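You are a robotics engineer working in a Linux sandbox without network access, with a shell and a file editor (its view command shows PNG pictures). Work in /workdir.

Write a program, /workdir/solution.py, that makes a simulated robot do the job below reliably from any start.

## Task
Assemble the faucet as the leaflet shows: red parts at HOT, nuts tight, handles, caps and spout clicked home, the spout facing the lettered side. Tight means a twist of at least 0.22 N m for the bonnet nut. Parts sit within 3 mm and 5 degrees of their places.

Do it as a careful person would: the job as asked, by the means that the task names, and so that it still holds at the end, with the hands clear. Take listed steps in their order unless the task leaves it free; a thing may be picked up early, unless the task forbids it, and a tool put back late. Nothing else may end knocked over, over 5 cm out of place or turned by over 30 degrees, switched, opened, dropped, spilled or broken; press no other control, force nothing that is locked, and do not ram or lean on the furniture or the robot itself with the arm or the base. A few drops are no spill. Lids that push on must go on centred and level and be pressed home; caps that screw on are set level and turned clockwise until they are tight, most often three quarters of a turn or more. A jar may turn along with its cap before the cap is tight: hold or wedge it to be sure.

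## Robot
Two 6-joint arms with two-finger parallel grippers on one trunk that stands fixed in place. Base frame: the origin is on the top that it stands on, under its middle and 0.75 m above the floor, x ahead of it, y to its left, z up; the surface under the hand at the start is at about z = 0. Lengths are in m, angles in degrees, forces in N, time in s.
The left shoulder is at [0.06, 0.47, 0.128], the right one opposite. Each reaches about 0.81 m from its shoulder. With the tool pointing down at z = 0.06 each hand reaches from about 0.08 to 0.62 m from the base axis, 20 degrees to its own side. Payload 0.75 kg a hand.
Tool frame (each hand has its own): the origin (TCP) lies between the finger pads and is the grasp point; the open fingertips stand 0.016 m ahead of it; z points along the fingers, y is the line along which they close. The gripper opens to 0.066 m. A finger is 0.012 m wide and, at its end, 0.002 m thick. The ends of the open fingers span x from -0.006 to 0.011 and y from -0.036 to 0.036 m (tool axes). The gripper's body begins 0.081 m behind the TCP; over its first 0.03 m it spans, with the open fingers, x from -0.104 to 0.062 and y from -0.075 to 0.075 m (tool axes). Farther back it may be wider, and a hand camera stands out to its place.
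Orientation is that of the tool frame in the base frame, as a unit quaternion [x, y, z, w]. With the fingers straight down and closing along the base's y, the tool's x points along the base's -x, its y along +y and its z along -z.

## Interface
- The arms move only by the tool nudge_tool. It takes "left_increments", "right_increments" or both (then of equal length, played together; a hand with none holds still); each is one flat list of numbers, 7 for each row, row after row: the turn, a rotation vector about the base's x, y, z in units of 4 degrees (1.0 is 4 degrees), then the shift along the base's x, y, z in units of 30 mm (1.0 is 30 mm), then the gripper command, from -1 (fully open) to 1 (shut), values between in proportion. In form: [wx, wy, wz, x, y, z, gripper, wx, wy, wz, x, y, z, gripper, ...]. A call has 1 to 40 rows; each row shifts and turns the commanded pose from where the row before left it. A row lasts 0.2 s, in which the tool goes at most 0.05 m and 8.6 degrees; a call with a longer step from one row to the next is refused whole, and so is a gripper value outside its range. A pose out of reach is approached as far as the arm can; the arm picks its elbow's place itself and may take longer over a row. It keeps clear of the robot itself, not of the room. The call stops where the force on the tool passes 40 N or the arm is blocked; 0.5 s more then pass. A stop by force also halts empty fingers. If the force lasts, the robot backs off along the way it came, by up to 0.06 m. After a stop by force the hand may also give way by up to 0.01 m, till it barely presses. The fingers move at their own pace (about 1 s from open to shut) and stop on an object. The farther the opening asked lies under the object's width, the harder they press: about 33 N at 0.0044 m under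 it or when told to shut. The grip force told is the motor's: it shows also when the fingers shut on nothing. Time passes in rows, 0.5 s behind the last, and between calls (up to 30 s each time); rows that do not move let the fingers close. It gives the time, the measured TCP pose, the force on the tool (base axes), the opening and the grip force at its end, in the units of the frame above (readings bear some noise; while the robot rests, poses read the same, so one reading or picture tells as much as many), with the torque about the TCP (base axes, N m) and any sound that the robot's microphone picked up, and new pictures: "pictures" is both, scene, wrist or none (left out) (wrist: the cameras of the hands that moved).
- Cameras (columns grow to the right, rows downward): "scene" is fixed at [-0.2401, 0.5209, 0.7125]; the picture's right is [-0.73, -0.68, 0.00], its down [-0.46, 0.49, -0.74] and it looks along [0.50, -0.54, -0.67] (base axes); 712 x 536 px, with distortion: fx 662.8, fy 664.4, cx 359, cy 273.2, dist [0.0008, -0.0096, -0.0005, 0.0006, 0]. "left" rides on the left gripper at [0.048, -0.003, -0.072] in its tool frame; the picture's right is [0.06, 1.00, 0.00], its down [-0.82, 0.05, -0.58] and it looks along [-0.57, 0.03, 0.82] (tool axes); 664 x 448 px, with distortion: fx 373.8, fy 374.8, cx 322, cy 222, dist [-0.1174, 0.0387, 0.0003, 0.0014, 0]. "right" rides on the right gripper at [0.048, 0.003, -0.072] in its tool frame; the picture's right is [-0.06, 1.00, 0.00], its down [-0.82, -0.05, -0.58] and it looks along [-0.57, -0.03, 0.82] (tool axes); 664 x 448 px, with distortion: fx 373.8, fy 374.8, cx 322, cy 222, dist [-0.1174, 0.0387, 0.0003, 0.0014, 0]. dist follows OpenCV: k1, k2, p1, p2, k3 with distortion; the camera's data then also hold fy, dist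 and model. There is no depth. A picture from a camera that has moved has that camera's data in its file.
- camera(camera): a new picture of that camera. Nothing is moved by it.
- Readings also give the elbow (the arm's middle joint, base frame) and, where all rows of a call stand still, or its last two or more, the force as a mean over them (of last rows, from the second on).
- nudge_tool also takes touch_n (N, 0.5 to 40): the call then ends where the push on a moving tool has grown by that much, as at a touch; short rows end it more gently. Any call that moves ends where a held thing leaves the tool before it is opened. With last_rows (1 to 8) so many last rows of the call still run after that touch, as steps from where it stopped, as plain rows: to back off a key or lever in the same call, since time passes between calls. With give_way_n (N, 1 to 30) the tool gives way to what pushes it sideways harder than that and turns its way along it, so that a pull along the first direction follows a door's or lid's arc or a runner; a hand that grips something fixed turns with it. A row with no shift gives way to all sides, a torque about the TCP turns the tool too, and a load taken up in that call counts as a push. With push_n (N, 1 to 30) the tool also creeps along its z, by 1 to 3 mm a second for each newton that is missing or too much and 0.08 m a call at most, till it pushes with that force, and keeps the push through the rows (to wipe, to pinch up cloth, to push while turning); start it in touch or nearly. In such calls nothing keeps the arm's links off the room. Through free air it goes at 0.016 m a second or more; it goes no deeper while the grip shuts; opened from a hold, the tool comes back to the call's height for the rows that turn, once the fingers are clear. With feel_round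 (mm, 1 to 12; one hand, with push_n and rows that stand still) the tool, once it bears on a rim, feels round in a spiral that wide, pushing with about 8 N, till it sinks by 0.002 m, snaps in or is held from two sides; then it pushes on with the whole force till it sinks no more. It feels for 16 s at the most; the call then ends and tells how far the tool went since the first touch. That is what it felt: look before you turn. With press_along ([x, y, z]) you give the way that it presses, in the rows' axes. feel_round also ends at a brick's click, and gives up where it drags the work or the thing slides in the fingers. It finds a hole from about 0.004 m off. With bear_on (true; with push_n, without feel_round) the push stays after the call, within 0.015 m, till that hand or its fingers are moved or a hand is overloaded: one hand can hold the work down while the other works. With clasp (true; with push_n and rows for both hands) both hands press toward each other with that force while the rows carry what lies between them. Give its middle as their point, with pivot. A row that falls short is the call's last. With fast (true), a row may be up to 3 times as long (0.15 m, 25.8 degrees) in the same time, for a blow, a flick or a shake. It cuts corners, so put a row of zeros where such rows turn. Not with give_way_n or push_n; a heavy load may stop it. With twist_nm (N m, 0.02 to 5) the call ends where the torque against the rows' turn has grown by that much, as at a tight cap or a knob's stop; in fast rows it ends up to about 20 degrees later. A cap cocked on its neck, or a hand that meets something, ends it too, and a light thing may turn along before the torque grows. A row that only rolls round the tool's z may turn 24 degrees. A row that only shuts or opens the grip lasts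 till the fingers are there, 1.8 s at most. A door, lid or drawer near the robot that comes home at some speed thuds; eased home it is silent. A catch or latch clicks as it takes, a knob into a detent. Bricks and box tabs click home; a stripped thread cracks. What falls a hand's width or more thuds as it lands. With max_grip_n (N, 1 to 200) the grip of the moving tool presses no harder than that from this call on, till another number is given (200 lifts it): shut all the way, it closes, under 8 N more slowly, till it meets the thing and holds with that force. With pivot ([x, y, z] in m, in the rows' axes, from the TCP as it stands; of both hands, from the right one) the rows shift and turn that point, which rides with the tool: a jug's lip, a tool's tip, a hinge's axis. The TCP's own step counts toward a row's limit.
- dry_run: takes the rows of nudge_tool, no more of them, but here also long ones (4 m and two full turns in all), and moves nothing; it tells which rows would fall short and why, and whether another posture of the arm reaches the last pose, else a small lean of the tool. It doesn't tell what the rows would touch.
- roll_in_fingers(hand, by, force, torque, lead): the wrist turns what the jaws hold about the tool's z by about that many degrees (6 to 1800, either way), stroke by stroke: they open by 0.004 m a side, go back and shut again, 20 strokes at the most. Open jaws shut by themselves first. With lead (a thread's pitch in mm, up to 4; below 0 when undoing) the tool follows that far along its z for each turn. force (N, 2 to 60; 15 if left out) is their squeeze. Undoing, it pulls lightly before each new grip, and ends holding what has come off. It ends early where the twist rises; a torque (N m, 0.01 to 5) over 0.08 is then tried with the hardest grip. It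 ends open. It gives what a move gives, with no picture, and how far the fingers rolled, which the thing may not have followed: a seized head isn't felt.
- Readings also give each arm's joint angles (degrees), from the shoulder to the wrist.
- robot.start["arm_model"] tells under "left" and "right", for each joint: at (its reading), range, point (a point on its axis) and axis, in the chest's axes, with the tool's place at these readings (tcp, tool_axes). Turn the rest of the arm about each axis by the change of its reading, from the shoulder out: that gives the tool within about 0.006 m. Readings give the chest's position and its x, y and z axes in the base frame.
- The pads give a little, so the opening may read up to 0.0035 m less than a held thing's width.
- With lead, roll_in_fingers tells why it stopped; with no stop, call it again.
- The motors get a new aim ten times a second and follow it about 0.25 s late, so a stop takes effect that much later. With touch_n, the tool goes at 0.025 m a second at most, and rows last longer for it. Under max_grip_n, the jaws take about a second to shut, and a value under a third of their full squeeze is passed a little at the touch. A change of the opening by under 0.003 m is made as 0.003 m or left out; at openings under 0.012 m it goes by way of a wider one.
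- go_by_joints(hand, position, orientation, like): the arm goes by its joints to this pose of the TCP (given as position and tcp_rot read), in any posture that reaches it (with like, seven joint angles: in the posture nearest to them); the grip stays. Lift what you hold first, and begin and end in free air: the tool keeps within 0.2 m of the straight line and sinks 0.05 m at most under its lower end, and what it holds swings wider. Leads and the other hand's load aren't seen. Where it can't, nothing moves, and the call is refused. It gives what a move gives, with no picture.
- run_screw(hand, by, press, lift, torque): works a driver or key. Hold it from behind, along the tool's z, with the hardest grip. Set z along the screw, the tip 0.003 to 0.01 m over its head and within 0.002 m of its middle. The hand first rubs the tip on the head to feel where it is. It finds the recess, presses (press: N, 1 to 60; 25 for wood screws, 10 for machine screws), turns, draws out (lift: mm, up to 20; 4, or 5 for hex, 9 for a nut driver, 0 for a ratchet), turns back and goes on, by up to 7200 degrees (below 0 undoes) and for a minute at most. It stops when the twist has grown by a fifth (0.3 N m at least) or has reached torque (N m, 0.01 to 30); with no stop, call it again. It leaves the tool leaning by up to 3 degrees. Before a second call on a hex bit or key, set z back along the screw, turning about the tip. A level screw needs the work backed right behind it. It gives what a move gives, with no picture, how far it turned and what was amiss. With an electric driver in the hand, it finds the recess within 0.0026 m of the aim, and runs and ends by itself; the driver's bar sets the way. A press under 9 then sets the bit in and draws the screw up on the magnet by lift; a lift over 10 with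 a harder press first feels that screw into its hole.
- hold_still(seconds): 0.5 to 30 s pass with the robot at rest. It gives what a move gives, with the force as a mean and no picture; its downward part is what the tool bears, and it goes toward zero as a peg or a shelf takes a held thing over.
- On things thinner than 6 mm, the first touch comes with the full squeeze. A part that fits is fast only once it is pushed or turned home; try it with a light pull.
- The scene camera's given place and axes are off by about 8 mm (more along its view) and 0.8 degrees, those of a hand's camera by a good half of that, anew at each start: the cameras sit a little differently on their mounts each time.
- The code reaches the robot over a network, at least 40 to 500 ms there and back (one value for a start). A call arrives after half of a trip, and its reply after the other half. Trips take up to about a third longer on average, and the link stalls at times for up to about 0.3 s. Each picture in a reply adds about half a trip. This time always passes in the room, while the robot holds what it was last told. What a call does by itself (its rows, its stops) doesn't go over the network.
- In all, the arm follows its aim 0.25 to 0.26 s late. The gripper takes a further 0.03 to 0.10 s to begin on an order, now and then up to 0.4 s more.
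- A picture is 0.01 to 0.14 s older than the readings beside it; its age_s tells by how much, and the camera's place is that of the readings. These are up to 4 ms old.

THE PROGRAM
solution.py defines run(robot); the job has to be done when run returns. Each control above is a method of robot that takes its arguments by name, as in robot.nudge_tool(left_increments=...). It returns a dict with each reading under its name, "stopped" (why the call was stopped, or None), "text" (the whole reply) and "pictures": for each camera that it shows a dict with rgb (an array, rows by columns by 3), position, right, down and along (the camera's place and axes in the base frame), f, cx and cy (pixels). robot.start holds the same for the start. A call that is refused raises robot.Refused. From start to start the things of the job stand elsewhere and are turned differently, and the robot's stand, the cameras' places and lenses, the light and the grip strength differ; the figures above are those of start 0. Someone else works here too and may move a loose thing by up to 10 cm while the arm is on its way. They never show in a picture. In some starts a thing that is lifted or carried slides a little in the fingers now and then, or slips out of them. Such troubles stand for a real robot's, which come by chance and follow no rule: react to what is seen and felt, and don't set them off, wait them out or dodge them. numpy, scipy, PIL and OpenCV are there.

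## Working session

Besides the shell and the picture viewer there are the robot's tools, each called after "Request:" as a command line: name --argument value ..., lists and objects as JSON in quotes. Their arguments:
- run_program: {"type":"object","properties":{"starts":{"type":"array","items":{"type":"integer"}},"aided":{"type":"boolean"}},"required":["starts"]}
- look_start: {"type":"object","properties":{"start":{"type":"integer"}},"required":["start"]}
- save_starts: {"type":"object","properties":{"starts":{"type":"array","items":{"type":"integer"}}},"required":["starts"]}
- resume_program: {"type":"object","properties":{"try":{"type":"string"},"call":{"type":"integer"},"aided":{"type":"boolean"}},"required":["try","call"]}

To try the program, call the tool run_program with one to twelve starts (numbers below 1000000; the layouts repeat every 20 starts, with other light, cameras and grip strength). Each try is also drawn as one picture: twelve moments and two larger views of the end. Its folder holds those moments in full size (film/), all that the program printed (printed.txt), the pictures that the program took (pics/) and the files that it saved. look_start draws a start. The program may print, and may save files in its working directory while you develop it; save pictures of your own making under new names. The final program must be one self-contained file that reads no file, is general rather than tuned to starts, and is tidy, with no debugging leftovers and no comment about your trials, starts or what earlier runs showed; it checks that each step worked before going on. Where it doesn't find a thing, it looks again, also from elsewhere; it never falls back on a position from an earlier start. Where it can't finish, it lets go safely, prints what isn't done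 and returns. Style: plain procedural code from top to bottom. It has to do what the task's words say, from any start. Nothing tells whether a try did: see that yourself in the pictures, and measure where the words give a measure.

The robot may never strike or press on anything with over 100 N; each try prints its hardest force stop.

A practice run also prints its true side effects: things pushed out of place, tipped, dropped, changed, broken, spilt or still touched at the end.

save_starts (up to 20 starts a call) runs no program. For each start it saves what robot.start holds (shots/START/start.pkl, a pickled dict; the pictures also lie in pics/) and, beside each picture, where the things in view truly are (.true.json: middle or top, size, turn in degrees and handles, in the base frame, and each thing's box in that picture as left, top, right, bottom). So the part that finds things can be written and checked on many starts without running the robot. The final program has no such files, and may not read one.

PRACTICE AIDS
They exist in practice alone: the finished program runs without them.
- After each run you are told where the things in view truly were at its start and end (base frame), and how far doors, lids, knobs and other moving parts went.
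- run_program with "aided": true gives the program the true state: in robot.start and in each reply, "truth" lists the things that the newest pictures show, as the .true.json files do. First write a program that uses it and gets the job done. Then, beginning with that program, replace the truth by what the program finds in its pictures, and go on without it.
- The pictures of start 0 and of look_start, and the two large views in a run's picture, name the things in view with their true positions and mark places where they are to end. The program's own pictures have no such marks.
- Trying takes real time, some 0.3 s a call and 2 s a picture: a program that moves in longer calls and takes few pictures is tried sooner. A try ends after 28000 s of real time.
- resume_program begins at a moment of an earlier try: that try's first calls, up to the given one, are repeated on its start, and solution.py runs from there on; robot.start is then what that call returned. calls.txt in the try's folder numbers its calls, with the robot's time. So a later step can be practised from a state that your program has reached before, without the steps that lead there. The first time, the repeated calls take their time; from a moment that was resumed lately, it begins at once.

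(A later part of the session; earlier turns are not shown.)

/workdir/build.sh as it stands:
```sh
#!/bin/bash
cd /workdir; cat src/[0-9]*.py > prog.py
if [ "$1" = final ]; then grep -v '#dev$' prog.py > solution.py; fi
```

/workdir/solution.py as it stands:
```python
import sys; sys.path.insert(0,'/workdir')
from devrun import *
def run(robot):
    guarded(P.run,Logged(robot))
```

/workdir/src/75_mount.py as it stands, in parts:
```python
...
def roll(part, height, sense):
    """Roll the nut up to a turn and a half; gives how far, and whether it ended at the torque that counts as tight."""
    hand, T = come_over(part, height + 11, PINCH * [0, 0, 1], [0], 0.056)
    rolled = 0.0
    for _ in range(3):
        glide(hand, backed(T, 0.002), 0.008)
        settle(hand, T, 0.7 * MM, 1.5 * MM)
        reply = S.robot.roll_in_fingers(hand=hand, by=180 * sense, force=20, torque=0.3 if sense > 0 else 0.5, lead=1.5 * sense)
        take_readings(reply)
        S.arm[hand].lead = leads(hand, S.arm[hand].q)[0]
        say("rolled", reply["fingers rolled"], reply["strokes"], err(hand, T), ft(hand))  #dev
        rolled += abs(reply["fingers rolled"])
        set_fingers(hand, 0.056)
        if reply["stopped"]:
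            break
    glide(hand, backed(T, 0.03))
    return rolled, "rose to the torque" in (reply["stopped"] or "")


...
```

```bash
cd /workdir && f(){ echo "=== $1"; awk -F'[][ ]' -v a=$2 -v b=$3 '$2>=a && $2<=b' runs/044_start$1/dev.txt | grep -v "   sink" | cut -c1-${4:-210}; }; f 267 390 740; f 248 700 735; grep -H STUCK runs/044_start{245,249,253,261}/dev.txt | cut -c14-80 | paste - - -
```

```text
=== 267
[393 t880] body 0.86 220 marks 123 135 [ 4.22  0.75  0.03 -0.   -0.02  1.69]
[404 t903]    >> roll_in_fingers the twist at the wrist rose to the torque asked for None
[404 t903] rolled 8.0 2 [ -1.57  -1.61   0.68  -0.63   0.09 -20.47] F[-1.2 -1.5 -0.1] M[ 0.    0.   -0.01] w57.1 g0.1
[408 t908] body 0.81 215 marks 113 128 [-0.34 -0.58 -0.03 -0.01 -0.01  0.06]
[414 t933]    >> roll_in_fingers the twist at the wrist rose to the torque asked for None
[414 t933] rolled 12.0 2 [ -1.27  -1.17 -11.19   0.89  -0.2  -21.84] F[ 1.3 -0.1  1.4] M[-0.03  0.01  0.  ] w66.1 g0.0
[420 t944] body 0.89 370 marks 205 214 [ 0.4  -0.08 -0.02 -0.03 -0.02 -0.2 ]
[420 t944] measure nut 0.7 [-0.12 -0.29  0.08 -0.78  0.25 -0.  ] [75, 76, 77, -43, -32, -33] TRUTH d[-0.1  0.5 -0. ] tilt 0 yaw -57.0
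[420 t944] RESULT nut cold False 0.1 0.9 -0.0
[420 t944] CHECKPOINT step4 420
[422 t948] PLAN sleeve middle right 8.1 tilt 16 at [ 199. -376.    3.] to None
[426 t961] refit sleeve 0.72 0.73 [  2.88   0.57   3.48  -0.22 -11.59  -3.  ] tilt 19 TRUTH d[-0.9  0.9  0.2] tilt 19
[426 t961] PLAN sleeve middle right 7.8 tilt 11 at [ 202. -376.    7.] to None
[430 t969] refit sleeve 0.61 0.62 [ 0.61  0.55 -1.01  2.54 -1.   -3.71] tilt 21 TRUTH d[-1.3  0.6  1.4] tilt 19
[433 t973] at grasp [ 0.11  0.44  0.38  0.41 -0.25  0.15] F[-0.6 -0.4  1.1] M[-0.03  0.09  0.  ] w59.9 g0.1
[434 t974] shut [-0.41 -0.2  -0.58  0.22 -0.1   0.26] F[ 0.2 -0.3  2.6] M[ 0.01  0.03 -0.01] w40.6 g32.6
[436 t977] held 0.64 firm [ 0.65  0.08 -0.31  0.16  0.31  0.28] [29, 9, 26, 16, 25] F[ 0.5  0.1 -3. ] M[ 0.07 -0.06 -0.01] w40.6 g33.0 TRUTH d[0.1 0.4 0.7] tilt 18 vs 20
[438 t984] held 0.63 LOOSE [-0.64 -0.11  6.06 -0.22 -7.31 -0.35] [-1, 9, 14, -12, 14] F[1.1 0.1 0.6] M[-0.08  0.01  0.01] w40.3 g33.2 TRUTH d[-0.2  1.7  1.2] tilt 2 vs 8
[438 t984] body 0.7 177 marks 83 116 [ 0.06  0.05  0.04 -0.01 -0.03 -0.12]
[440 t988] held 0.63 firm [-0.61  0.1  -1.1   0.15 -0.49 -0.06] [33, 25, 22, 26, 21] F[ 0.9 -0.7  1.3] M[-0.04  0.04  0.07] w40.3 g32.5 TRUTH d[-0.6  2.2  0. ] tilt 9 vs 1
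[440 t988] body 0.69 154 marks 70 88 [ 0.23 -0.04 -0.    0.01 -0.03 -0.19]
[455 t1002] STUCK (0, 0) 26.9
[465 t1011] STUCK (-1.5, 0) 26.8
[479 t1023] STUCK (1.5, 0) 26.0
[494 t1037] STUCK (0, 1.5) 26.8
[502 t1044] STUCK (0, -1.5) 26.1
[507 t1049] held 0.68 firm [-0.68  0.14 -1.15  0.01 -0.48 -0.09] [37, 23, 23, 16, 15] F[0.2 0.4 0.5] M[-0.03  0.06  0.  ] w40.3 g33.2 TRUTH d[-0.4  1.4  0.1] tilt 9 vs 0
[507 t1049] body 0.72 151 marks 71 85 [ 0.05  0.25 -0.01  0.   -0.04  0.08]
[522 t1064] STUCK (0, 0) 26.4
[534 t1074] STUCK (3, 0) 25.9
[543 t1082] STUCK (-3, 0) 26.5
[557 t1095] STUCK (0, 0) 26.0
[569 t1105] STUCK (1.5, 1.5) 25.7
[578 t1113] STUCK (-1.5, -1.5) 26.1
[583 t1118] held 0.6 firm [-0.67  0.14 -1.05 -0.05 -0.49 -0.09] [30, 21, 23, 14, 21] F[0.8 1.  0.3] M[-0.03  0.06  0.04] w40.3 g33.1 TRUTH d[-0.8  1.3  0.4] tilt 8 vs 1
[583 t1118] body 0.72 155 marks 73 88 [-0.11 -0.17  0.03 -0.01 -0.04 -0.01]
[598 t1133] STUCK (1.5, -1.5) 25.9
[609 t1142] STUCK (-1.5, 1.5) 26.1
[623 t1155] STUCK (0, 3) 25.7
[639 t1169] STUCK (0, -3) 25.9
[653 t1181] STUCK (0, 0) 25.4
[656 t1184] TROUBLE the sleeve does not go onto its place seat < mount < attempt
[661 t1193]    >> nudge_tool stopped in row 13 (right hand): the force on the tool changed by as much as was asked; the None
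[661 t1193] down [ 0.25  0.27 -2.09  0.15  0.5  -0.15] F[-0.5  0.8  3.5] M[ 0.07 -0.13 -0.03] w40.3 g33.0
[666 t1201] changes [[152.0, -60.0, 18.0]]
[672 t1213] examine [152. -60.  18.] [('sleeve', np.float64(1.11), np.float64(0.73), array([150., -60.,   9.]), 3, 'TRUTH d[-1.3  1.5  3. ] tilt 0')]
[672 t1213] PLAN sleeve middle left 5.8 tilt 21 at [150. -61.  -3.] to None
[677 t1229] refit sleeve 0.79 0.78 [-0.71  0.96  4.17  2.81  2.08 -0.93] tilt 0 TRUTH d[-1.1  1.1 -1.2] tilt 0
[680 t1233] at grasp [-0.59 -0.28 -0.75  0.13 -0.03 -0.18] F[-0.2 -0.4  0.7] M[ 0.05 -0.01 -0.03] w60.8 g0.1
[681 t1235] shut [-1.16  0.13 -1.14  0.24  0.27 -0.12] F[1.2 1.4 6. ] M[ 0.1  -0.11  0.01] w40.6 g33.2
[683 t1237] held 0.8 firm [ 0.15 -0.03  0.14 -0.45  0.33 -0.02] [64, 48, 48, 49, 48] F[ 0.7 -1.9 -1.9] M[ 0.01 -0.02 -0.04] w40.6 g33.2 TRUTH d[-0.8  1.1 -1. ] tilt 0 vs 0
[685 t1242] held 0.9 firm [ 0.27 -0.01 -0.01 -0.26  0.26 -0.02] [77, 60, 26, 58, -5] F[-0.5 -0.5  1. ] M[ 0.1   0.05 -0.02] w40.6 g33.0 TRUTH d[ 0.1 -1.1 -1.1] tilt 1 vs 0
[685 t1242] body 0.74 117 marks 72 80 [-0.29 -0.49  0.03 -0.04  0.01  0.35]
[706 t1260] STUCK (0, 0) 24.5
[735 t1290] body 0.83 167 marks 85 94 [-0.22  0.35 -0.01 -0.01  0.05  0.01]
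[735 t1290] measure sleeve 0.63 [-0.05  0.33  0.15  0.74  1.43 -0.  ] [76, 76, 77, -23, -33, -32] TRUTH d[ 0.  -0.  -0.5] tilt 0 yaw 145.0
[735 t1290] RESULT sleeve middle False 0.2 1.4 0.0
[735 t1290] CHECKPOINT step5 735
[737 t1294] PLAN bell hot left 0.5 tilt 0 at [344. 428.   9.] to None
=== 248
[700 t1299] body 0.77 83 marks 41 44 [ 1.1  -1.12 -0.01  0.02  0.03  0.06]
[700 t1299] measure red cap 0.91 [-0.59  0.52 -0.35  0.14 -0.27  0.  ] [39, 39, 39, -1, -3, -22] TRUTH d[-0.2  0.3 -0.5] tilt 0 yaw 191.0
[700 t1299] RESULT red cap hot True -0.4 0.3 -0.0
[700 t1299] CHECKPOINT step10 700
[702 t1303] PLAN blue cap cold right 33.0 tilt 14 at [ 238. -299.   16.] to [ 434. -444.   18.]
[707 t1326] refit blue cap 0.59 0.6 [-0.14 -0.2  -1.3   0.39  0.29 -4.65] tilt 146 TRUTH d[2.4 1.4 3. ] tilt 37
[711 t1330] at grasp [ 0.24  0.84  1.73 -0.17 -0.41 -0.29] F[-2.2 -0.9  0.8] M[0.11 0.01 0.01] w40.3 g0.2
[712 t1332] shut [ 0.93  1.02  2.23  0.   -0.57 -0.38] F[ 0.1  0.6 -0.7] M[ 0.01  0.05 -0.04] w19.8 g32.6
[714 t1334] held 0.26 firm [-1.64 -0.03 -0.06 -0.01  0.31  0.14] [3, -3, -11, -4, -5] F[-0.7  0.6 -2.5] M[ 0.04 -0.06  0.01] w19.8 g33.3 TRUTH d[3.6 1.7 2.9] tilt 38 vs 145
[717 t1347] held 0.19 firm [-1.51 -0.    0.06 -0.   -0.01  0.25] [1, -12, -13, -15, -5] F[1.8 0.  1.4] M[0.07 0.08 0.02] w19.8 g33.0 TRUTH d[ 7.3  0.  -1.5] tilt 89 vs 95
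[717 t1347] TROUBLE the blue cap does not sit right in the fingers see_held < put_down < fetch < mount < attempt
[720 t1354]    >> nudge_tool stopped in row 13 (right hand): the force on the tool changed by as much as was asked; the None
[720 t1354] down [ 0.54 -0.83  0.69  0.19  0.25 -0.44] F[-0.6 -0.4  0.6] M[-0.03 -0.09 -0.07] w19.8 g33.1
[725 t1364] changes [[236.0, -320.0, 18.0], [428.0, -444.0, 18.0]]
[731 t1374] examine [ 236. -320.   18.] [('blue cap', np.float64(0.54), np.float64(0.91), array([ 441., -446.,   12.]), 23, 'TRUTH d[-4.3  5.   5.8] tilt 90')]
[731 t1374] PLAN blue cap cold right 7.2 tilt 19 at [ 443. -447.    7.] to None
[735 t1386] refit blue cap 0.75 0.76 [-11.66  11.64  13.19  42.58 -63.74 108.53] tilt 86 TRUTH d[ 5.6  2.3 -1.4] tilt 90
[735 t1386] PLAN blue cap cold right 16.3 tilt 46 at [ 431. -436.   20.] to [ 350. -300.    8.]
t245/dev.txt:[87 t174] STUCK (0, 0) 17.9	t245/dev.txt:[104 t188] STUCK (-1.5, 0) 18.4	t245/dev.txt:[117 t198] STUCK (1.5, 0) 18.1
t245/dev.txt:[718 t1312] STUCK (0, 0) 12.4	t245/dev.txt:[810 t1423] STUCK (0, 0) 12.3	t245/dev.txt:[910 t1538] STUCK (0, 0) 4.6
t245/dev.txt:[917 t1543] STUCK (-1.5, 0) 4.5	t249/dev.txt:[505 t1033] STUCK (-1.5, 0) 4.0	t249/dev.txt:[521 t1047] STUCK (1.5, 0) 4.3
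t249/dev.txt:[531 t1056] STUCK (0, 1.5) 5.3	t249/dev.txt:[546 t1070] STUCK (0, -1.5) 5.4	t249/dev.txt:[676 t1254] STUCK (0, 0) 12.9
t253/dev.txt:[434 t1038] STUCK (0, 0) 23.8	t253/dev.txt:[756 t1542] STUCK (0, 0) 4.5	t253/dev.txt:[769 t1555] STUCK (-1.5, 0) 4.6
t253/dev.txt:[783 t1569] STUCK (1.5, 0) 5.1	t261/dev.txt:[155 t323] STUCK (0, 0) 19.3	t261/dev.txt:[484 t1125] STUCK (0, 0) 20.8
t261/dev.txt:[498 t1139] STUCK (-1.5, 0) 21.0	t261/dev.txt:[511 t1152] STUCK (1.5, 0) 20.7	t261/dev.txt:[525 t1167] STUCK (0, 1.5) 21.1
t261/dev.txt:[540 t1182] STUCK (0, -1.5) 21.2	t261/dev.txt:[563 t1215] STUCK (0, 0) 21.0	t261/dev.txt:[958 t1873] STUCK (0, 0) 16.0
```

```bash
cd /workdir && grep -l -i "crack" runs/04*/dev.txt runs/04*/calls.txt; sed -n '448,451p' runs/044_start261/calls.txt | cut -c1-400; grep -h -o ">> [a-z_]* .*" runs/04[34]*/dev.txt | awk '{print $NF}' | sort | uniq -c; cat src/10_geom.py src/20_arm.py
```

```text
448 1065.9 s nudge_tool
449 1067.3 s nudge_tool
450 1068.3 s nudge_tool
451 1069.8 s nudge_tool
    230 None
    120 snap
      5 thud
"""Assemble the faucet.

The arms first calibrate themselves and their cameras on the faucet body and find the parts by their outlines.
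Then each part is fetched, turned over or passed to the other hand by way of the table if need be, seated,
tightened or clicked home, and checked with a camera, in the order of the leaflet.
"""

from types import SimpleNamespace

import cv2
import numpy as np
from scipy.spatial.transform import Rotation

MM = 0.001
UP = np.array([0.0, 0.0, 1.0])
HANDS = ("left", "right")
SIDE = {"left": 1, "right": -1}
S = SimpleNamespace()  # what the program knows about the robot and the work


class Trouble(Exception):
    """A step did not work; another attempt may mend it."""


class Hopeless(Trouble):
    """A step did not work, and another attempt would not help."""


# ---------------------------------------------------------------- geometry

def unit(v):
    v = np.asarray(v, float)
    return v / (np.linalg.norm(v, axis=-1, keepdims=True) + 1e-12)


def spin(axis, degrees):
    """Rotation matrix about an axis."""
    x, y, z = unit(axis)
    k = np.array([[0, -z, y], [z, 0, -x], [-y, x, 0]])
    a = np.radians(degrees)
    return np.eye(3) + np.sin(a) * k + (1 - np.cos(a)) * k @ k


def pose(position, rotation=np.eye(3)):
    T = np.eye(4)
    T[:3, :3], T[:3, 3] = rotation, position
    return T


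def inverse(T):
    return pose(-T[:3, :3].T @ T[:3, 3], T[:3, :3].T)


def apply(T, points):
    return np.asarray(points) @ T[:3, :3].T + T[:3, 3]


def shifted(T, offset):
    return pose(T[:3, 3] + offset, T[:3, :3])


def twist(x):
    """Pose from a shift and a rotation vector."""
    return pose(x[:3], Rotation.from_rotvec(x[3:]).as_matrix())


def difference(A, B):
    """Shift and rotation vector, in base axes, that lead from pose A to pose B."""
    return np.r_[B[:3, 3] - A[:3, 3], Rotation.from_matrix(B[:3, :3] @ A[:3, :3].T).as_rotvec()]


def nudged(T, x):
    """T shifted, and turned about its own origin, in base axes."""
    return pose(T[:3, 3] + x[:3], Rotation.from_rotvec(x[3:]).as_matrix() @ T[:3, :3])


def angle(a, b):
    return np.degrees(np.arccos(np.clip(unit(a) @ unit(b), -1, 1)))


def swing(a, b):
    """The smallest rotation that turns direction a into direction b."""
    axis = np.cross(a, b)
    if np.linalg.norm(axis) < 1e-9:
        axis = np.cross(a, [0.3, 0.9, 0.1])
    return spin(axis, angle(a, b))


def heading(v):
    return np.degrees(np.arctan2(v[1], v[0]))


def wrapped(degrees, period=360.0):
    return (degrees + period / 2) % period - period / 2


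def facing(yaw, pitch=0.0):
    """Tool pointing down with its camera looking along yaw; pitch raises the fingers that way."""
    return spin(UP, yaw) @ spin([0, 1, 0], 180.0 - pitch)


# ---------------------------------------------------------------- the arms

JOINTS = [0, 1, 3, 4, 5, 6]
SAG = np.radians([0, -3.15, -0.55, -7.8, -6.25, 0])  # how far each command must lead its joint, per metre of the hand's lever
DRAG = np.radians([[0.14, 0.31, 0.38, 0.1, 0.22, 0.18], [0, 1.85, 0, 0, 0, 0]])  # the same for friction: fixed and per metre
EFFORT = np.radians([0.7, 0.6, 0.8, 1.5, 1.2, 1.5]) ** -2  # reluctance to use each joint for a fine correction
STIFFNESS = np.array([160.0, 300.0, 340.0, 54.0, 140.0, 50.0])  # N m per radian
LIMITS = np.radians([[-60, 75.5], [-100, 69], [20, 174], [-102, 102], [13, 123], [-170, 170]])
CRANK = np.arctan2(0.0595, 0.3)  # the elbow's offset from the upper arm's line
OPEN = 0.066


def load_arm(start, hand):
    """Joint axes, limits and camera mount of one arm, with an empty calibration."""
    model, chest = start["arm_model"][hand], np.array(start["chest position"])
    axes = unit(np.array(model["axis"])[JOINTS])
    tool = Rotation.from_matrix(np.array(model["tool_axes"]).T).as_matrix()
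    cross = np.array([[[0, -z, y], [z, 0, -x], [-y, x, 0]] for x, y, z in axes])
    picture = start["pictures"][hand]
    camera = np.array([picture["right"], picture["down"], picture["along"]]).T
    arm = SimpleNamespace(
        zero=np.radians(model["at"])[JOINTS], limits=np.radians(model["range"])[JOINTS],
        points=np.array(model["point"])[JOINTS] + chest, axes=axes, cross=cross, square=cross @ cross,
        tool=pose(np.array(model["tcp"]) + chest, tool), error=np.zeros(12), lead=np.zeros(6),
        opening=OPEN, held=None, grip=np.eye(4), first_grip=np.eye(4))
    arm.q = arm.zero.copy()
    arm.mount = inverse(arm.tool) @ pose(picture["position"], Rotation.from_matrix(camera).as_matrix())
    return arm


def forward(hand, q):
    """Tool pose at joint angles q, and a point on and the direction of each joint's axis."""
    arm = S.arm[hand]
    a = (q - arm.zero)[:, None, None]
    turns = np.eye(3) + np.sin(a) * arm.cross + (1 - np.cos(a)) * arm.square
    R, t = np.eye(3), np.zeros(3)
    points, axes = np.empty((6, 3)), np.empty((6, 3))
    for i in range(6):
        points[i], axes[i] = R @ arm.points[i] + t, R @ arm.axes[i]
        R = R @ turns[i]
        t = points[i] - R @ arm.points[i]
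    return pose(t, R) @ arm.tool, points, axes


def jacobian(T, points, axes):
    return np.r_[np.cross(axes, T[:3, 3] - points).T, axes.T]


def tool_pose(hand, q=None):
    """Where the tool truly is when the joints read q."""
    arm = S.arm[hand]
    return forward(hand, (arm.q if q is None else q) + arm.error[:6])[0]


def camera_mount(hand):
    arm = S.arm[hand]
    return arm.mount @ twist(arm.error[6:])


def solve_arm(hand, T, near):
    """Joint readings near the given ones that truly put the tool at T; None if there are none."""
    arm = S.arm[hand]
    q = near + arm.error[:6]
    for _ in range(25):
        F, points, axes = forward(hand, q)
        miss = difference(F, T)
        if np.abs(miss).max() < 2e-5:
            q = q - arm.error[:6]
            inside = (q > arm.limits[:, 0] + 0.05) & (q < arm.limits[:, 1] - 0.05)
            return q if inside.all() and q[2] > np.radians(20) else None
        J = jacobian(F, points, axes)
        step = np.linalg.solve(J.T @ J + 1e-5 * np.eye(6), J.T @ miss)
        q = q + step * min(1.0, 0.5 / np.abs(step).max())
    return None


def postures(hand, poses):
    """For a stack of tool poses: joint readings with the elbow up, which of them the arm can take, elbows and wrists."""
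    arm = S.arm[hand]
    shoulder, sense = arm.points[1], arm.axes[0, 2]
    upper, fore, tool = np.linalg.norm(np.diff([shoulder, arm.points[2], arm.points[4], arm.tool[:3, 3]], axis=0), axis=1)
    wrist = poses[:, :3, 3] - tool * poses[:, :3, 2]
    x, y, z = (wrist - shoulder).T
    bearing, slope, span = np.arctan2(y, x), np.arctan2(np.hypot(x, y), z), np.sqrt(x * x + y * y + z * z)
    first = slope - np.arccos(np.clip((upper ** 2 + span ** 2 - fore ** 2) / (2 * upper * span), -1, 1))
    second = slope + np.arccos(np.clip((fore ** 2 + span ** 2 - upper ** 2) / (2 * fore * span), -1, 1))
    elbow = shoulder + upper * np.c_[np.sin(first) * np.cos(bearing), np.sin(first) * np.sin(bearing), np.cos(first)]
    M = Rotation.from_euler("ZY", np.c_[bearing, second]).as_matrix().transpose(0, 2, 1) @ poses[:, :3, :3]
    q = np.c_[sense * bearing, first - CRANK, second - first + CRANK, sense * np.arctan2(M[:, 1, 2], M[:, 0, 2]),
              np.arccos(np.clip(M[:, 2, 2], -1, 1)), sense * np.arctan2(M[:, 2, 1], -M[:, 2, 0])] - arm.error[:6]
    return q, (span < 0.598) & (q > LIMITS[:, 0]).all(1) & (q < LIMITS[:, 1]).all(1), elbow, wrist


def posture(hand, T):
    """Joint readings for one tool pose; None if it is out of reach."""
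    q, possible = postures(hand, T[None])[:2]
    return q[0] if possible[0] else None


def take_readings(reply):
    """Refine each arm's rounded joint angles with its finer position reading."""
    S.reply = reply
    for hand, arm in S.arm.items():
        q = np.radians(reply[hand + "_joint angles"])[JOINTS]
        T = pose(reply[hand + "_position"], Rotation.from_quat(reply[hand + "_tcp_rot"]).as_matrix())
        F, points, axes = forward(hand, q)
        J, weight = jacobian(F, points, axes), np.array([30.0, 30.0, 30.0, 0.7, 0.7, 0.7])
        arm.q = q + np.linalg.solve(J.T * weight @ J + np.eye(6), J.T * weight @ difference(F, T))
        arm.width = reply[hand + "_grip_width"]


def leads(hand, q):
    """How far each joint's command must lead it to bear the arm's weight, and how much more to overcome friction."""
    T, joints, axes = forward(hand, q)
    lever = (np.cross(UP, apply(T, -0.12 * UP) - joints) * axes).sum(1)
    return SAG * lever, DRAG[0] + DRAG[1] * np.abs(lever)


def grip_value(hand):
    return float(np.clip(1 - 2 * S.arm[hand].opening / OPEN, -1, 1))


def send(hand, commands, **options):
    """Run joint commands as rows; the arm's lead keeps account of how far its command lies ahead of it."""
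    arm = S.arm[hand]
    command = arm.q + arm.lead
    commands = [q for a, b in zip([command] + commands, commands) for q in swept(hand, a, b, 1.4)]
    for first in range(0, len(commands), 40):
        rows = []
        for goal in commands[first:first + 40]:
            step = difference(forward(hand, command)[0], forward(hand, goal)[0])
            rows += [*(np.degrees(step[3:]) / 4), *(step[:3] / 0.03), grip_value(hand)]
            command = goal
        reply = S.robot.nudge_tool(**{hand + "_increments": [float(x) for x in rows]}, **options)
        take_readings(reply)
        if "out of reach" in reply["text"] and not reply["stopped"]:
            reply["stopped"] = "out of reach"
        arm.lead = leads(hand, arm.q)[0] if reply["stopped"] else command - arm.q
        if "pop" in str(reply.get("heard")):
            note_pop(hand)
        if reply["stopped"]:
            break
    check_grip(hand)
    return reply


def note_pop(hand):
    """A pop means that the clicked part nearest to the fingers has come out again."""
    clicked = [part for part in S.parts if part.clicked]
    if clicked:
        part = min(clicked, key=lambda part: (part.hand != hand, np.linalg.norm(middle(part) - tool_pose(hand)[:3, 3])))
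        part.clicked = part.done = False


def check_grip(hand):
    """Notice when a part has slipped out of the fingers."""
    arm = S.arm[hand]
    part = arm.held
    if part is not None and (arm.width < 3 * MM or "left the" in (S.reply["stopped"] or "")):
        part.pose, arm.held = tool_pose(hand) @ arm.grip, None
        forget(part)
        raise Trouble("the %s slipped out of the fingers" % name_of(part))


def play(hand, path, contact=False, **options):
    """Follow a path of joint readings, each command leading its joint against weight and friction."""
    arm = S.arm[hand]
    q, commands = arm.q, []
    sag, drag = leads(hand, q)
    slack = np.clip(arm.lead - sag, -drag, drag)
    if np.abs(arm.lead - sag - slack).max() > np.radians(0.5):
        commands = swept(hand, q + arm.lead, q + sag + slack)
    for goal in path:
        sag, drag = leads(hand, goal)
        slack, q = np.clip(slack + 8 * (goal - q), -drag, drag), goal
        commands.append(goal + sag + slack)
    reply = send(hand, commands, **options)
    if reply["stopped"] and not contact:
        raise Trouble("the %s arm was stopped" % hand)
    if not reply["stopped"] and np.linalg.norm(reply[hand + "_contact_force"]) < 6.5:
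        arm.lead = sag + slack
    return reply


def stay(hand, rows=1, **options):
    """Keep the arm's command as it is."""
    arm = S.arm[hand]
    return send(hand, [arm.q + arm.lead] * rows, **options)


def felt(hand):
    """The force with which the tool presses down."""
    return S.reply.get(hand + "_mean force", S.reply[hand + "_contact_force"])[2]


def press_lead(hand):
    """How far each joint's command must lead it for each newton with which the tool presses down."""
    arm = S.arm[hand]
    return -jacobian(*forward(hand, arm.q + arm.error[:6]))[2] / STIFFNESS


def relax(hand, spares=(0.8, 1.1, 1.4)):
    """Take the load off the arm where it stands, backing off by these shares of its friction."""
    arm = S.arm[hand]
    for spare in spares:
        sag, drag = leads(hand, arm.q)
        send(hand, swept(hand, arm.q + arm.lead, arm.q + sag - spare * drag * [0, 1, 1, 0, 0, 0]))
        if felt(hand) < 4:
            return


def straight(hand, A, B, near, step=0.02, turn=5.0):
    """Joint readings along the straight line from pose A to pose B; None if it leaves the reach."""
    d = difference(A, B)
    count = int(max(1, np.ceil(np.linalg.norm(d[:3]) / step), np.ceil(np.degrees(np.linalg.norm(d[3:])) / turn)))
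    path = []
    for k in range(1, count + 1):
        near = solve_arm(hand, nudged(A, d * k / count), near)
        if near is None:
            return None
        path.append(near)
    return path


def swept(hand, start, goal, stride=1.0):
    """Joint readings evenly spaced from start to goal, each within a row of the one before."""
    poses = [forward(hand, q)[0] for q in np.linspace(start, goal, 7)]
    steps = np.array([difference(A, B) for A, B in zip(poses, poses[1:])])
    rows = 6 * max(np.linalg.norm(steps[:, :3], axis=1).max() / 0.03, np.linalg.norm(steps[:, 3:], axis=1).max() / 0.1)
    return list(np.linspace(start, goal, int(rows / stride) + 2)[1:])


def glide(hand, T, step=0.02, turn=5.0, **options):
    """Move the tool in a straight line to T."""
    path = straight(hand, tool_pose(hand), T, S.arm[hand].q, step, turn)
    if path is None:
        raise Trouble("a place is out of the %s arm's reach" % hand)
    return play(hand, path, **options)


def settle(hand, T, within=0.7 * MM, height=1.5 * MM, point=np.zeros(3), tries=10):
    """Correct the pose, sparing the stiff joints, until this point of the tool lies where T puts it; False if something is met."""
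    arm = S.arm[hand]
    for _ in range(tries):
        now, joints, axes = forward(hand, arm.q + arm.error[:6])
        miss = difference(now @ pose(point), T @ pose(point))
        if np.hypot(*miss[:2]) < within and abs(miss[2]) < height and np.linalg.norm(miss[3:]) < np.radians(1.2):
            break
        scale = 1 / np.array([within, within, 1.5 * height, 0.025, 0.025, 0.025])
        J, miss = jacobian(now @ pose(point), joints, axes) * scale[:, None], miss * scale
        change = np.zeros(6)
        for moving in (slice(None), None):
            if moving is None:
                moving = np.abs(change) > np.radians(0.05)
            A, change = J[:, moving], np.zeros(6)
            change[moving] = np.linalg.solve(A.T @ A + np.diag(EFFORT[moving]), A.T @ miss)
        play(hand, swept(hand, arm.q, arm.q + change))
        if felt(hand) > 6:
            relax(hand)
            return False
    return True


def creep(hand, T, point=np.zeros(3), stage=0.008):
    """Go straight to T in short stages, each aimed anew; False if something is met."""
    way = apply(T, point) - apply(tool_pose(hand), point)
    for share in np.linspace(1, 0, int(np.linalg.norm(way) / stage) + 2)[1:]:
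        glide(hand, shifted(T, -share * way))
        if felt(hand) > 6 or not settle(hand, shifted(T, -share * way), 1.0 * MM, 4 * MM, point, 2):
            relax(hand)
            return False
    return True


def set_fingers(hand, opening, **options):
    """Open or shut the fingers with the arm at rest."""
    arm = S.arm[hand]
    arm.opening = opening
    return stay(hand, 3, **options)
```

```bash
cd /workdir && sed -n '80,200p' src/40_body.py; cat src/50_paths.py src/55_calib.py
```

```text
                continue
            outline = (on_level(view, contour[:, 0], BLOCK[2])[:, :2] / MM).astype(np.float32)
            centre, (short, long), yaw = cv2.minAreaRect(outline)
            if short > long:
                short, long, yaw = long, short, yaw + 90
            filled = cv2.contourArea(cv2.convexHull(outline)) / (short * long + 1e-9)
            if 52 < long < 72 and 15 < short < 25 and filled > 0.88:
                found.append((side, np.array(centre) * MM, wrapped(yaw, 180)))
    if not found:
        return None
    R = spin(UP, np.median([yaw for _, _, yaw in found]))
    origins = [centre - R[:2, :2] @ (LABEL.mean(0) * [1, side]) for side, centre, _ in found]
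    return pose([*np.median(origins, 0), 0.0], R)


def fit_body(view, body, reaches, doubt=(0.02, 0.02, 0.02, 0.1, 0.1, 0.1)):
    """Fit the body to one view; gives the last match, its good share and the pose."""
    start, doubt = body, np.array(doubt)
    for reach in reaches:
        match = match_body(view, body, reach)
        for _ in range(4):
            points = apply(body, match.points)
            r, g, w = misfit(view, match, points, max(0.6, reach / 5))
            J = np.c_[g, np.cross(points - body[:3, 3], g)]
            step = np.linalg.solve(J.T * w @ J + np.diag(doubt ** -2), J.T * w @ r + difference(start, body) / doubt ** 2)
            body = nudged(body, -step)
    return match, (np.abs(r) < 1.0).sum() / max(match.tried, 1), body


def adjust():
    """Solve for joint offsets, camera mounts and the body's place from all edges matched so far."""
    for scale in (30, 10, 4, 2, 1, 0.7, 0.7):
        H, g = np.zeros((27, 27)), np.zeros(27)
        for k, hand in enumerate(HANDS):
            own = slice(12 * k, 12 * k + 12)
            H[own, own] += np.diag(ARM_DOUBT ** -2)
            g[own] += S.arm[hand].error / ARM_DOUBT ** 2
        H[24:, 24:] += np.eye(3)
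        for view in S.calibration:
            first = 12 * HANDS.index(view.hand)
            tool, joints, axes = forward(view.hand, view.q + S.arm[view.hand].error[:6])
            view.camera = tool @ camera_mount(view.hand)
            for match, frame in ((view.body, S.body), (view.fingers, tool)):
                if match is None:
                    continue
                points = apply(frame, match.points)
                r, d, w = misfit(view, match, points, scale)
                J = np.zeros((len(r), 27))
                lever = np.cross(points - view.camera[:3, 3], d)
                J[:, first + 6:first + 12] = -np.c_[d @ view.camera[:3, :3], lever @ view.camera[:3, :3]]
                if frame is S.body:
                    J[:, first:first + 6] = -(np.cross(axes[:, None], points[None] - joints[:, None]) * d).sum(2).T
                    J[:, 24:] = np.c_[d[:, :2], np.cross(points - frame[:3, 3], d)[:, 2]]
                H += 0.2 * J.T * w @ J
                g += 0.2 * J.T * w @ r
        step = -np.linalg.solve(H, g)
        for k, hand in enumerate(HANDS):
            S.arm[hand].error += step[12 * k:12 * k + 12]
        S.body = nudged(S.body, np.r_[step[24:26], 0, 0, 0, step[26]])


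def calibrate_fingers(view):
    """Place the hand's camera on its mount from the outline of the empty fingers."""
    view.body = None
    S.calibration.append(view)
    for reach in (45, 30, 15, 8, 4):
        view.fingers = match_fingers(view, reach)
        adjust()
        place_camera(view)


def calibrate_body(view):
    """Add a view of the body to the calibration if its edges can be matched."""
    guesses = [guess for guess in (label_guess(view), S.body if S.body_seen else None) if guess is not None]
    fits = [fit_body(view, guess, (14, 10, 7, 5, 3, 3)) + (guess,) for guess in guesses]
    if not fits:
        return False
    match, share, _, guess = max(fits, key=lambda fit: fit[1])
    if share < 0.6 or len(match.points) < 70:
        return False
    if not S.body_seen:
        S.body, S.body_seen = guess, True
    view.body, view.fingers = match, match_fingers(view, 4)
    S.calibration.append(view)
    adjust()
    return True


def refine_calibration():
    """Match all calibration views anew from the joint solution and solve again."""
    for reach in (5, 3):
        for view in S.calibration:
            place_camera(view)
            view.fingers = match_fingers(view, reach)
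            if view.body is not None:
                view.body = match_body(view, S.body, reach)
        adjust()


# ---------------------------------------------------------------- clearance and routes

FINGER_BALLS = np.array([[-2, 1, 13, 3], [7, 1, 13, 3], [-3, 3, 4, 4], [3, 3, 4, 4], [9, 3, 4, 4], [-6, 6, -7, 7],
                         [11, 6, -7, 7], [-10, 11, -22, 10], [14, 11, -22, 10], [-13, 16, -40, 13],
                         [16, 16, -40, 13], [1, 16, -58, 18]]) * MM  # x, y beyond the pad, z, radius
PALM_BALLS = np.array([[x, y, -82, 19] for x in (-13, 9) for y in (-61, -37, -12, 12, 37, 61)]
                      + [[x, y, z, 21] for x, z in ((-97, -112), (-75, -118)) for y in (-9, 9)]
                      + [[50, 0, -78, 15], [-45, 0, -115, 24], [-12, 0, -112, 28], [0, 0, -150, 40],
                         [0, 0, -195, 38]]) * MM
ELBOW_OUT = 0.075  # how far an elbow may lean out beyond its shoulder, where a wall may be
KEEP_OUT = [(0, 0.78, (1, 0.1, 1)), (0, -0.78, (1, 0.1, 1)), (0.5, 0, (0.1, 1, 1)), (0.39, 0.6, (0.1, 0.14, 0.22)),
            (0.39, -0.6, (0.1, 0.14, 0.22))]  # walls and the far corners of the counter: x and y from the body, half sizes


def solid(T, half, corner=0.0):
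    """A box with these half sizes whose upright corners are rounded."""
    return np.r_[T[:3, :3].ravel(), T[:3, 3], half, corner]


def rod(a, b, radius):
    a, b = np.asarray(a, float), np.asarray(b, float)
    return solid(pose((a + b) / 2, swing(UP, b - a)), [radius, radius, np.linalg.norm(b - a) / 2], radius)


def gaps(solids, balls):
    """Distance of each ball from the nearest solid."""
    R, corner = solids[:, :9].reshape(-1, 3, 3), solids[:, 15]
    local = np.abs(balls[:, :3] @ R - solids[:, None, 9:12] @ R) - solids[:, None, 12:15]
    x, y, z = local[..., 0] + corner[:, None], local[..., 1] + corner[:, None], local[..., 2]
    flat = np.hypot(np.maximum(x, 0), np.maximum(y, 0)) + np.minimum(np.maximum(x, y), 0) - corner[:, None]
    return (np.hypot(np.maximum(flat, 0), np.maximum(z, 0)) + np.minimum(np.maximum(flat, z), 0)).min(0) - balls[:, 3]


def part_solids(part):
    solids = [rod(*apply(part.pose, np.outer([low, high], UP) * MM), radius * MM) for radius, low, high in STACKS[part.kind]]
    if part.kind == "spout":
        line = apply(part.pose, spout_line())
        solids += [rod(a, b, 11 * MM) for a, b in zip(line, line[1:])]
    return solids


def part_balls(kind):
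    if kind == "spout":
        line = spout_line()
        return np.array([[*p, 0.015] for a, b in zip(line, line[1:]) for p in np.linspace(a, b, 5)])
    return np.array([[0, 0, (low + high) / 2, np.hypot(radius, (high - low) / 2)] for radius, low, high in STACKS[kind]]) * MM


def arm_solids(hand):
    arm = S.arm[hand]
    T, joints, _ = forward(hand, arm.q + arm.error[:6])
    return [rod(joints[1], joints[2], 0.05), rod(joints[2], joints[4], 0.05),
            solid(T @ pose([-0.025, 0, -0.11]), [0.095, 0.08, 0.13], 0.04)]


def obstacles(hand=None, without=()):
    """Solids for all that stands on the table, and for the other arm if a hand is named."""
    solids = [solid(S.body @ pose(BLOCK[2] / 2 * UP), BLOCK * [1, 1, 0.5]),
              solid(S.body @ pose(PLATE / 2 * UP), [0.029, 0.132, PLATE / 2], 0.027),
              rod([0, 0, 0], [0, 0, 0.09], 0.05), rod([0, 0, 0], [0, 0, 0.6], 0.03)]
    solids += [rod(*apply(S.body, [mouth * [1, 1, 0], mouth]), 0.0145) for mouth in BOSS.values()]
    solids += [solid(pose(S.body[:3, 3] + [x, y, 0]), half) for x, y, half in KEEP_OUT]
    for name, arm in S.arm.items():
        foot = arm.points[0] * [1, 1, 0]
        solids.append(rod(foot, foot + 0.15 * UP, 0.108))
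        if hand not in (None, name):
            solids += arm_solids(name)
    for part in S.parts:
        if part.hand is None and not any(part is other for other in without):
            solids += part_solids(part)
    return np.array(solids + S.scenery)


def hand_balls(opening):
    fingers = FINGER_BALLS + [0, opening / 2, 0, 0]
    return np.r_[fingers, fingers * [1, -1, 1, 1], PALM_BALLS]


def moved_balls(T, balls):
    return np.c_[apply(T, balls[:, :3]), balls[:, 3]]


def clearance(hand, q, solids):
    """The least distance of the arm, and of what it holds, from the solids and the table."""
    arm = S.arm[hand]
    own = hand_balls(max(arm.width, 0.0))
    if arm.held is not None:
        own = np.r_[own, moved_balls(arm.grip, part_balls(arm.held.kind))]
    T, joints, _ = forward(hand, q + arm.error[:6])
    balls = np.r_[moved_balls(T, own), np.c_[np.linspace(joints[2], joints[4], 7), [0.045] * 7]]
    elbow = ELBOW_OUT + 0.02 - SIDE[hand] * (joints[2, 1] - joints[1, 1])
    return min(gaps(solids, balls).min(), (balls[:, 2] - balls[:, 3]).min() - 0.008, elbow)


def raised(hand, q, height, drift):
    """Joint readings with the tool lifted to this height and shifted by the drift, drawn in as far as the reach requires."""
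    T = tool_pose(hand, q)
    if height < T[2, 3] + 0.01:
        return q
    T = shifted(T, [*drift, height - T[2, 3]])
    out = T[:3, 3] - 0.2 * T[:3, 2] - S.arm[hand].points[1]
    excess = np.hypot(*out[:2]) - np.sqrt(max(0.585 ** 2 - out[2] ** 2, 0.01))
    high = posture(hand, shifted(T, -max(excess, 0.0) * unit(out * [1, 1, 0])))
    return q if high is None or np.abs(high - q).max() > np.pi / 2 else high


def ways(hand, goal, drifts):
    """Paths of joint readings to the goal, each higher than the one before."""
    start = S.arm[hand].q
    far = np.linalg.norm(tool_pose(hand)[:2, 3] - tool_pose(hand, goal)[:2, 3]) > 0.09
    for height in (0.0, 0.1, 0.14, 0.18, 0.22, 0.26, 0.3)[int(far):]:
        first, last = raised(hand, start, height, drifts[0]), raised(hand, goal, height, drifts[1])
        for stops in ([first, last], [first, rest_posture(hand), last])[:1 + (height > 0.25)]:
            legs = [swept(hand, a, b) + [b] for a, b in zip([start] + stops, stops + [goal]) if np.abs(a - b).max() > 1e-6]
            yield sum(legs, [])[:-1] or [goal]


def route(hand, goal):
    """A path to the goal that comes near things only at its ends; None if there is none."""
    solids, ends = obstacles(hand), (S.arm[hand].q, goal)
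    rooms = np.array([clearance(hand, q, solids) for q in ends]) - 0.002
    points = np.array([tool_pose(hand, q)[:3, 3] for q in ends])
    for drifts in [np.zeros((2, 2)), *np.random.default_rng(0).uniform(-0.1, 0.1, (10, 2, 2))]:
        passable = []
        for path in ways(hand, goal, drifts):
            room = np.array([clearance(hand, q, solids) for q in path])
            away = np.linalg.norm(np.array([tool_pose(hand, q)[None, :3, 3] for q in path]) - points, axis=2)
            lack = (np.minimum((rooms + 0.4 * away).min(1), 0.03) - room).max()
            if lack <= 0:
                return path
            if room.min() > min(*rooms, 0.006):
                passable.append((lack + 2e-4 * len(path), path))
        if passable:
            return min(passable, key=lambda way: way[0])[1]
    return None


def travel(hand, T):
    """Bring the tool to T through free air; an empty hand may come the last bit along its fingers."""
    for back in (0.0, 0.04, 0.02) if S.arm[hand].held is None else (0.0,):
        goal = posture(hand, backed(T, back))
        path = None if goal is None else route(hand, goal)
        if path is not None:
            play(hand, path)
            if back:
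                glide(hand, T)
            return
    raise Trouble("the %s arm has no free way" % hand)


def rest_pose(hand):
    return pose([0.33, 0.35 * SIDE[hand], 0.3], facing(0))


def rest_posture(hand):
    return posture(hand, rest_pose(hand))


def park(hand):
    if np.linalg.norm(tool_pose(hand)[:3, 3] - rest_pose(hand)[:3, 3]) > 0.04:
        travel(hand, rest_pose(hand))


def view_pose(hand, target, yaw, pitch, distance, off=20.0):
    """Tool pose from which the camera sees the target that far away, off degrees from the fingers' line."""
    R = facing(yaw, pitch)
    return pose(target - R @ (S.arm[hand].mount[:3, 3] + distance * spin([0, -1, 0], off)[:, 2]), R)


def free_posture(hand, T, solids, room=0.02):
    """Joint readings for T if the arm has that much room there, else None."""
    q = posture(hand, T)
    return q if q is not None and clearance(hand, q, solids) >= room else None


def look_at(hand, target, yaw, distance, pitch=0.0, turns=(0, 25, -25, 50, -50)):
    """A picture of the target from about this direction; None if the arm has no room for one."""
    solids = obstacles(hand)
    for turn in turns:
        for lean in (0, 10, -10, 20, -20, 30, -30, 40):
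            T = view_pose(hand, target, yaw + turn, pitch + lean, distance)
            goal = free_posture(hand, T, solids, 0.015)
            if goal is not None and route(hand, goal) is not None:
                travel(hand, T)
                return look(hand)
    return None


def scene_view():
    """A picture from the fixed camera, with both arms out of its way."""
    for hand in HANDS:
        park(hand)
    picture = S.robot.camera(camera="scene")["pictures"]["scene"]
    view = plain_view(picture, camera=pose(picture["position"], np.array([picture["right"], picture["down"], picture["along"]]).T))
    view.covered = np.pad(np.zeros(np.subtract(view.lab.shape[:2], 8)), 4, constant_values=255)
    return view


# ---------------------------------------------------------------- getting to know the robot and the table

# where the body is looked for: x, y to the hand's own side, and the pitch of the tool
SEARCH = ((0.24, 0.07, 0), (0.21, 0.03, 0), (0.17, 0.07, -10), (0.21, -0.02, 0), (0.33, 0.07, 0), (0.25, 0.2, 0), (0.35, 0.2, 0))


def calibrate():
    """Find the body and work out each arm's joint offsets and camera mount from views of it."""
    for hand in HANDS:
        park(hand)
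    for hand in HANDS:
        calibrate_fingers(look(hand))
        for x, y, pitch in SEARCH:
            T = view_pose(hand, np.array([x, y * SIDE[hand], 0.04]), 0, pitch, 0.29, 14)
            if posture(hand, T) is not None:
                travel(hand, T)
                if calibrate_body(look(hand)):
                    break
        else:
            raise Trouble("the %s camera does not find the faucet body" % hand)
        S.scenery = [solid(S.body @ pose([x, y, 0.1]), half) for x, y, half in (
            (0, 0.4, [0.4, 0.2, 0.1]), (0, -0.4, [0.4, 0.2, 0.1]), (0.38, 0, [0.2, 0.4, 0.17]))]
        for yaw, pitch, distance in ((-60, -15, 0.21), (-35, 15, 0.18), (35, 15, 0.18), (60, -15, 0.21), (-140, 0, 0.2)):
            for along, lean in ((0.07, 0), (0.1, 0), (0.1, 10), (0.1, -10)):
                T = view_pose(hand, apply(S.body, [-0.01, along * SIDE[hand], 0.05]), yaw * SIDE[hand], pitch + lean, distance)
                if free_posture(hand, T, obstacles(hand), 0.01) is not None:
                    travel(hand, T)
                    calibrate_body(look(hand))
                    break
        park(hand)
    refine_calibration()


def begin(robot):
    S.robot = robot
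    S.arm = {hand: load_arm(robot.start, hand) for hand in HANDS}
    S.calibration, S.body, S.body_seen = [], pose([0.3, 0, 0]), False
    S.shapes, S.last_seen, S.phantoms, S.spoilt, S.attempt = build_shapes(), None, [], [], []
    S.parts, S.scenery = [], [solid(pose([0.5, 0, 0.1]), [0.4, 0.7, 0.1])]
    take_readings(robot.start)
    for hand in HANDS:
        S.arm[hand].lead = leads(hand, S.arm[hand].q)[0]
```

```bash
cd /workdir && sed -i 's/rolled += abs(reply\["fingers rolled"\])/rolled += abs(reply.get("fingers rolled", 0.0))/' src/75_mount.py && ./build.sh final && awk 'length>132{print NR": "length": "$0}' solution.py; python3 -m pyflakes solution.py 2>&1 | head; wc solution.py
```

```text
562: 133:                 edges.append(own[(own[:, 2] > max([76.5, *covers]) * MM) & (np.linalg.norm(own[:, :2] - mouth[:2], axis=1) < 0.011)])
1081: 133: USUAL = {"valve": 0.57, "nut": 0.68, "bell": 0.42, "sleeve": 0.45, "handle": 0.38, "cap": 0.72, "spout": 0.35}  # score of a true fit
1082: 142: SURE = {"valve": 0.35, "nut": 0.4, "bell": 0.35, "sleeve": 0.35, "handle": 0.3, "cap": 0.4, "spout": 0.3}  # least share of edges from near by
1211: 138:     return [point for point in peaks(sample(change, pixels) * in_sight(view, pixels), points, 1.5) if sight_gap(view, point, arms) > 0.02]
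1380: 145:     poses = [pose([0, 0, 0], spin(UP, yaw) @ spin([0, 1, 0], tilt)) @ pose(-0.01 * UP) for yaw in range(0, 360, 3) for tilt in range(62, 119, 7)]
1429: 134: TIPPED = {"valve": 10, "nut": 15, "bell": 10, "sleeve": 10, "handle": 5, "cap": 15, "spout": 0}  # degrees from which it still settles
1613: 141:     return SimpleNamespace(part=part, hand=HANDS[k], grasp=tools[row, first[k, row].argmin()], stop=(stops + [None])[stop], cost=total.min())
1621: 145:     leans = [facing(yaw, pitch) @ spin([1, 0, 0], roll) for yaw in range(0, 360, 30) for pitch in (-30, 0, 30) for roll in (-30, -15, 0, 15, 30)]
1732: 139:         slid = max((firm_fit(inner, arm.held, before @ pose(-slide * MM * UP)) for slide in range(9, 40, 3)), key=lambda fit: fit.evidence)
1739: 133:     for _, T in scan([inner], lambda eye: part_edges(kind, colour, eye), poses, np.outer(np.arange(-2, 3), [1.2 * MM, 0, 0]), 4)[:4]:
1876: 156: OVERSHOOT = {"valve": 0.7, "nut": 0.4, "bell": 1.0, "sleeve": 1.3, "handle": -0.2, "cap": 0.6, "spout": 0.0}  # mm a held part lies beyond its outline's fit
2203: 134:         poses = [seat_pose(kind, boss) @ pose(height * MM * UP, R) for height in range(0, int(WAY_IN[kind][0]) + 5, 4) for R in rolls]
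2340: 136:     leans = [facing(0, pitch) @ spin([1, 0, 0], roll) @ arm.grip[:3, :3] for pitch in range(-50, 51, 10) for roll in range(-40, 41, 20)]
python3.13: No module named pyflakes
  2422  16510 119728 solution.py
```

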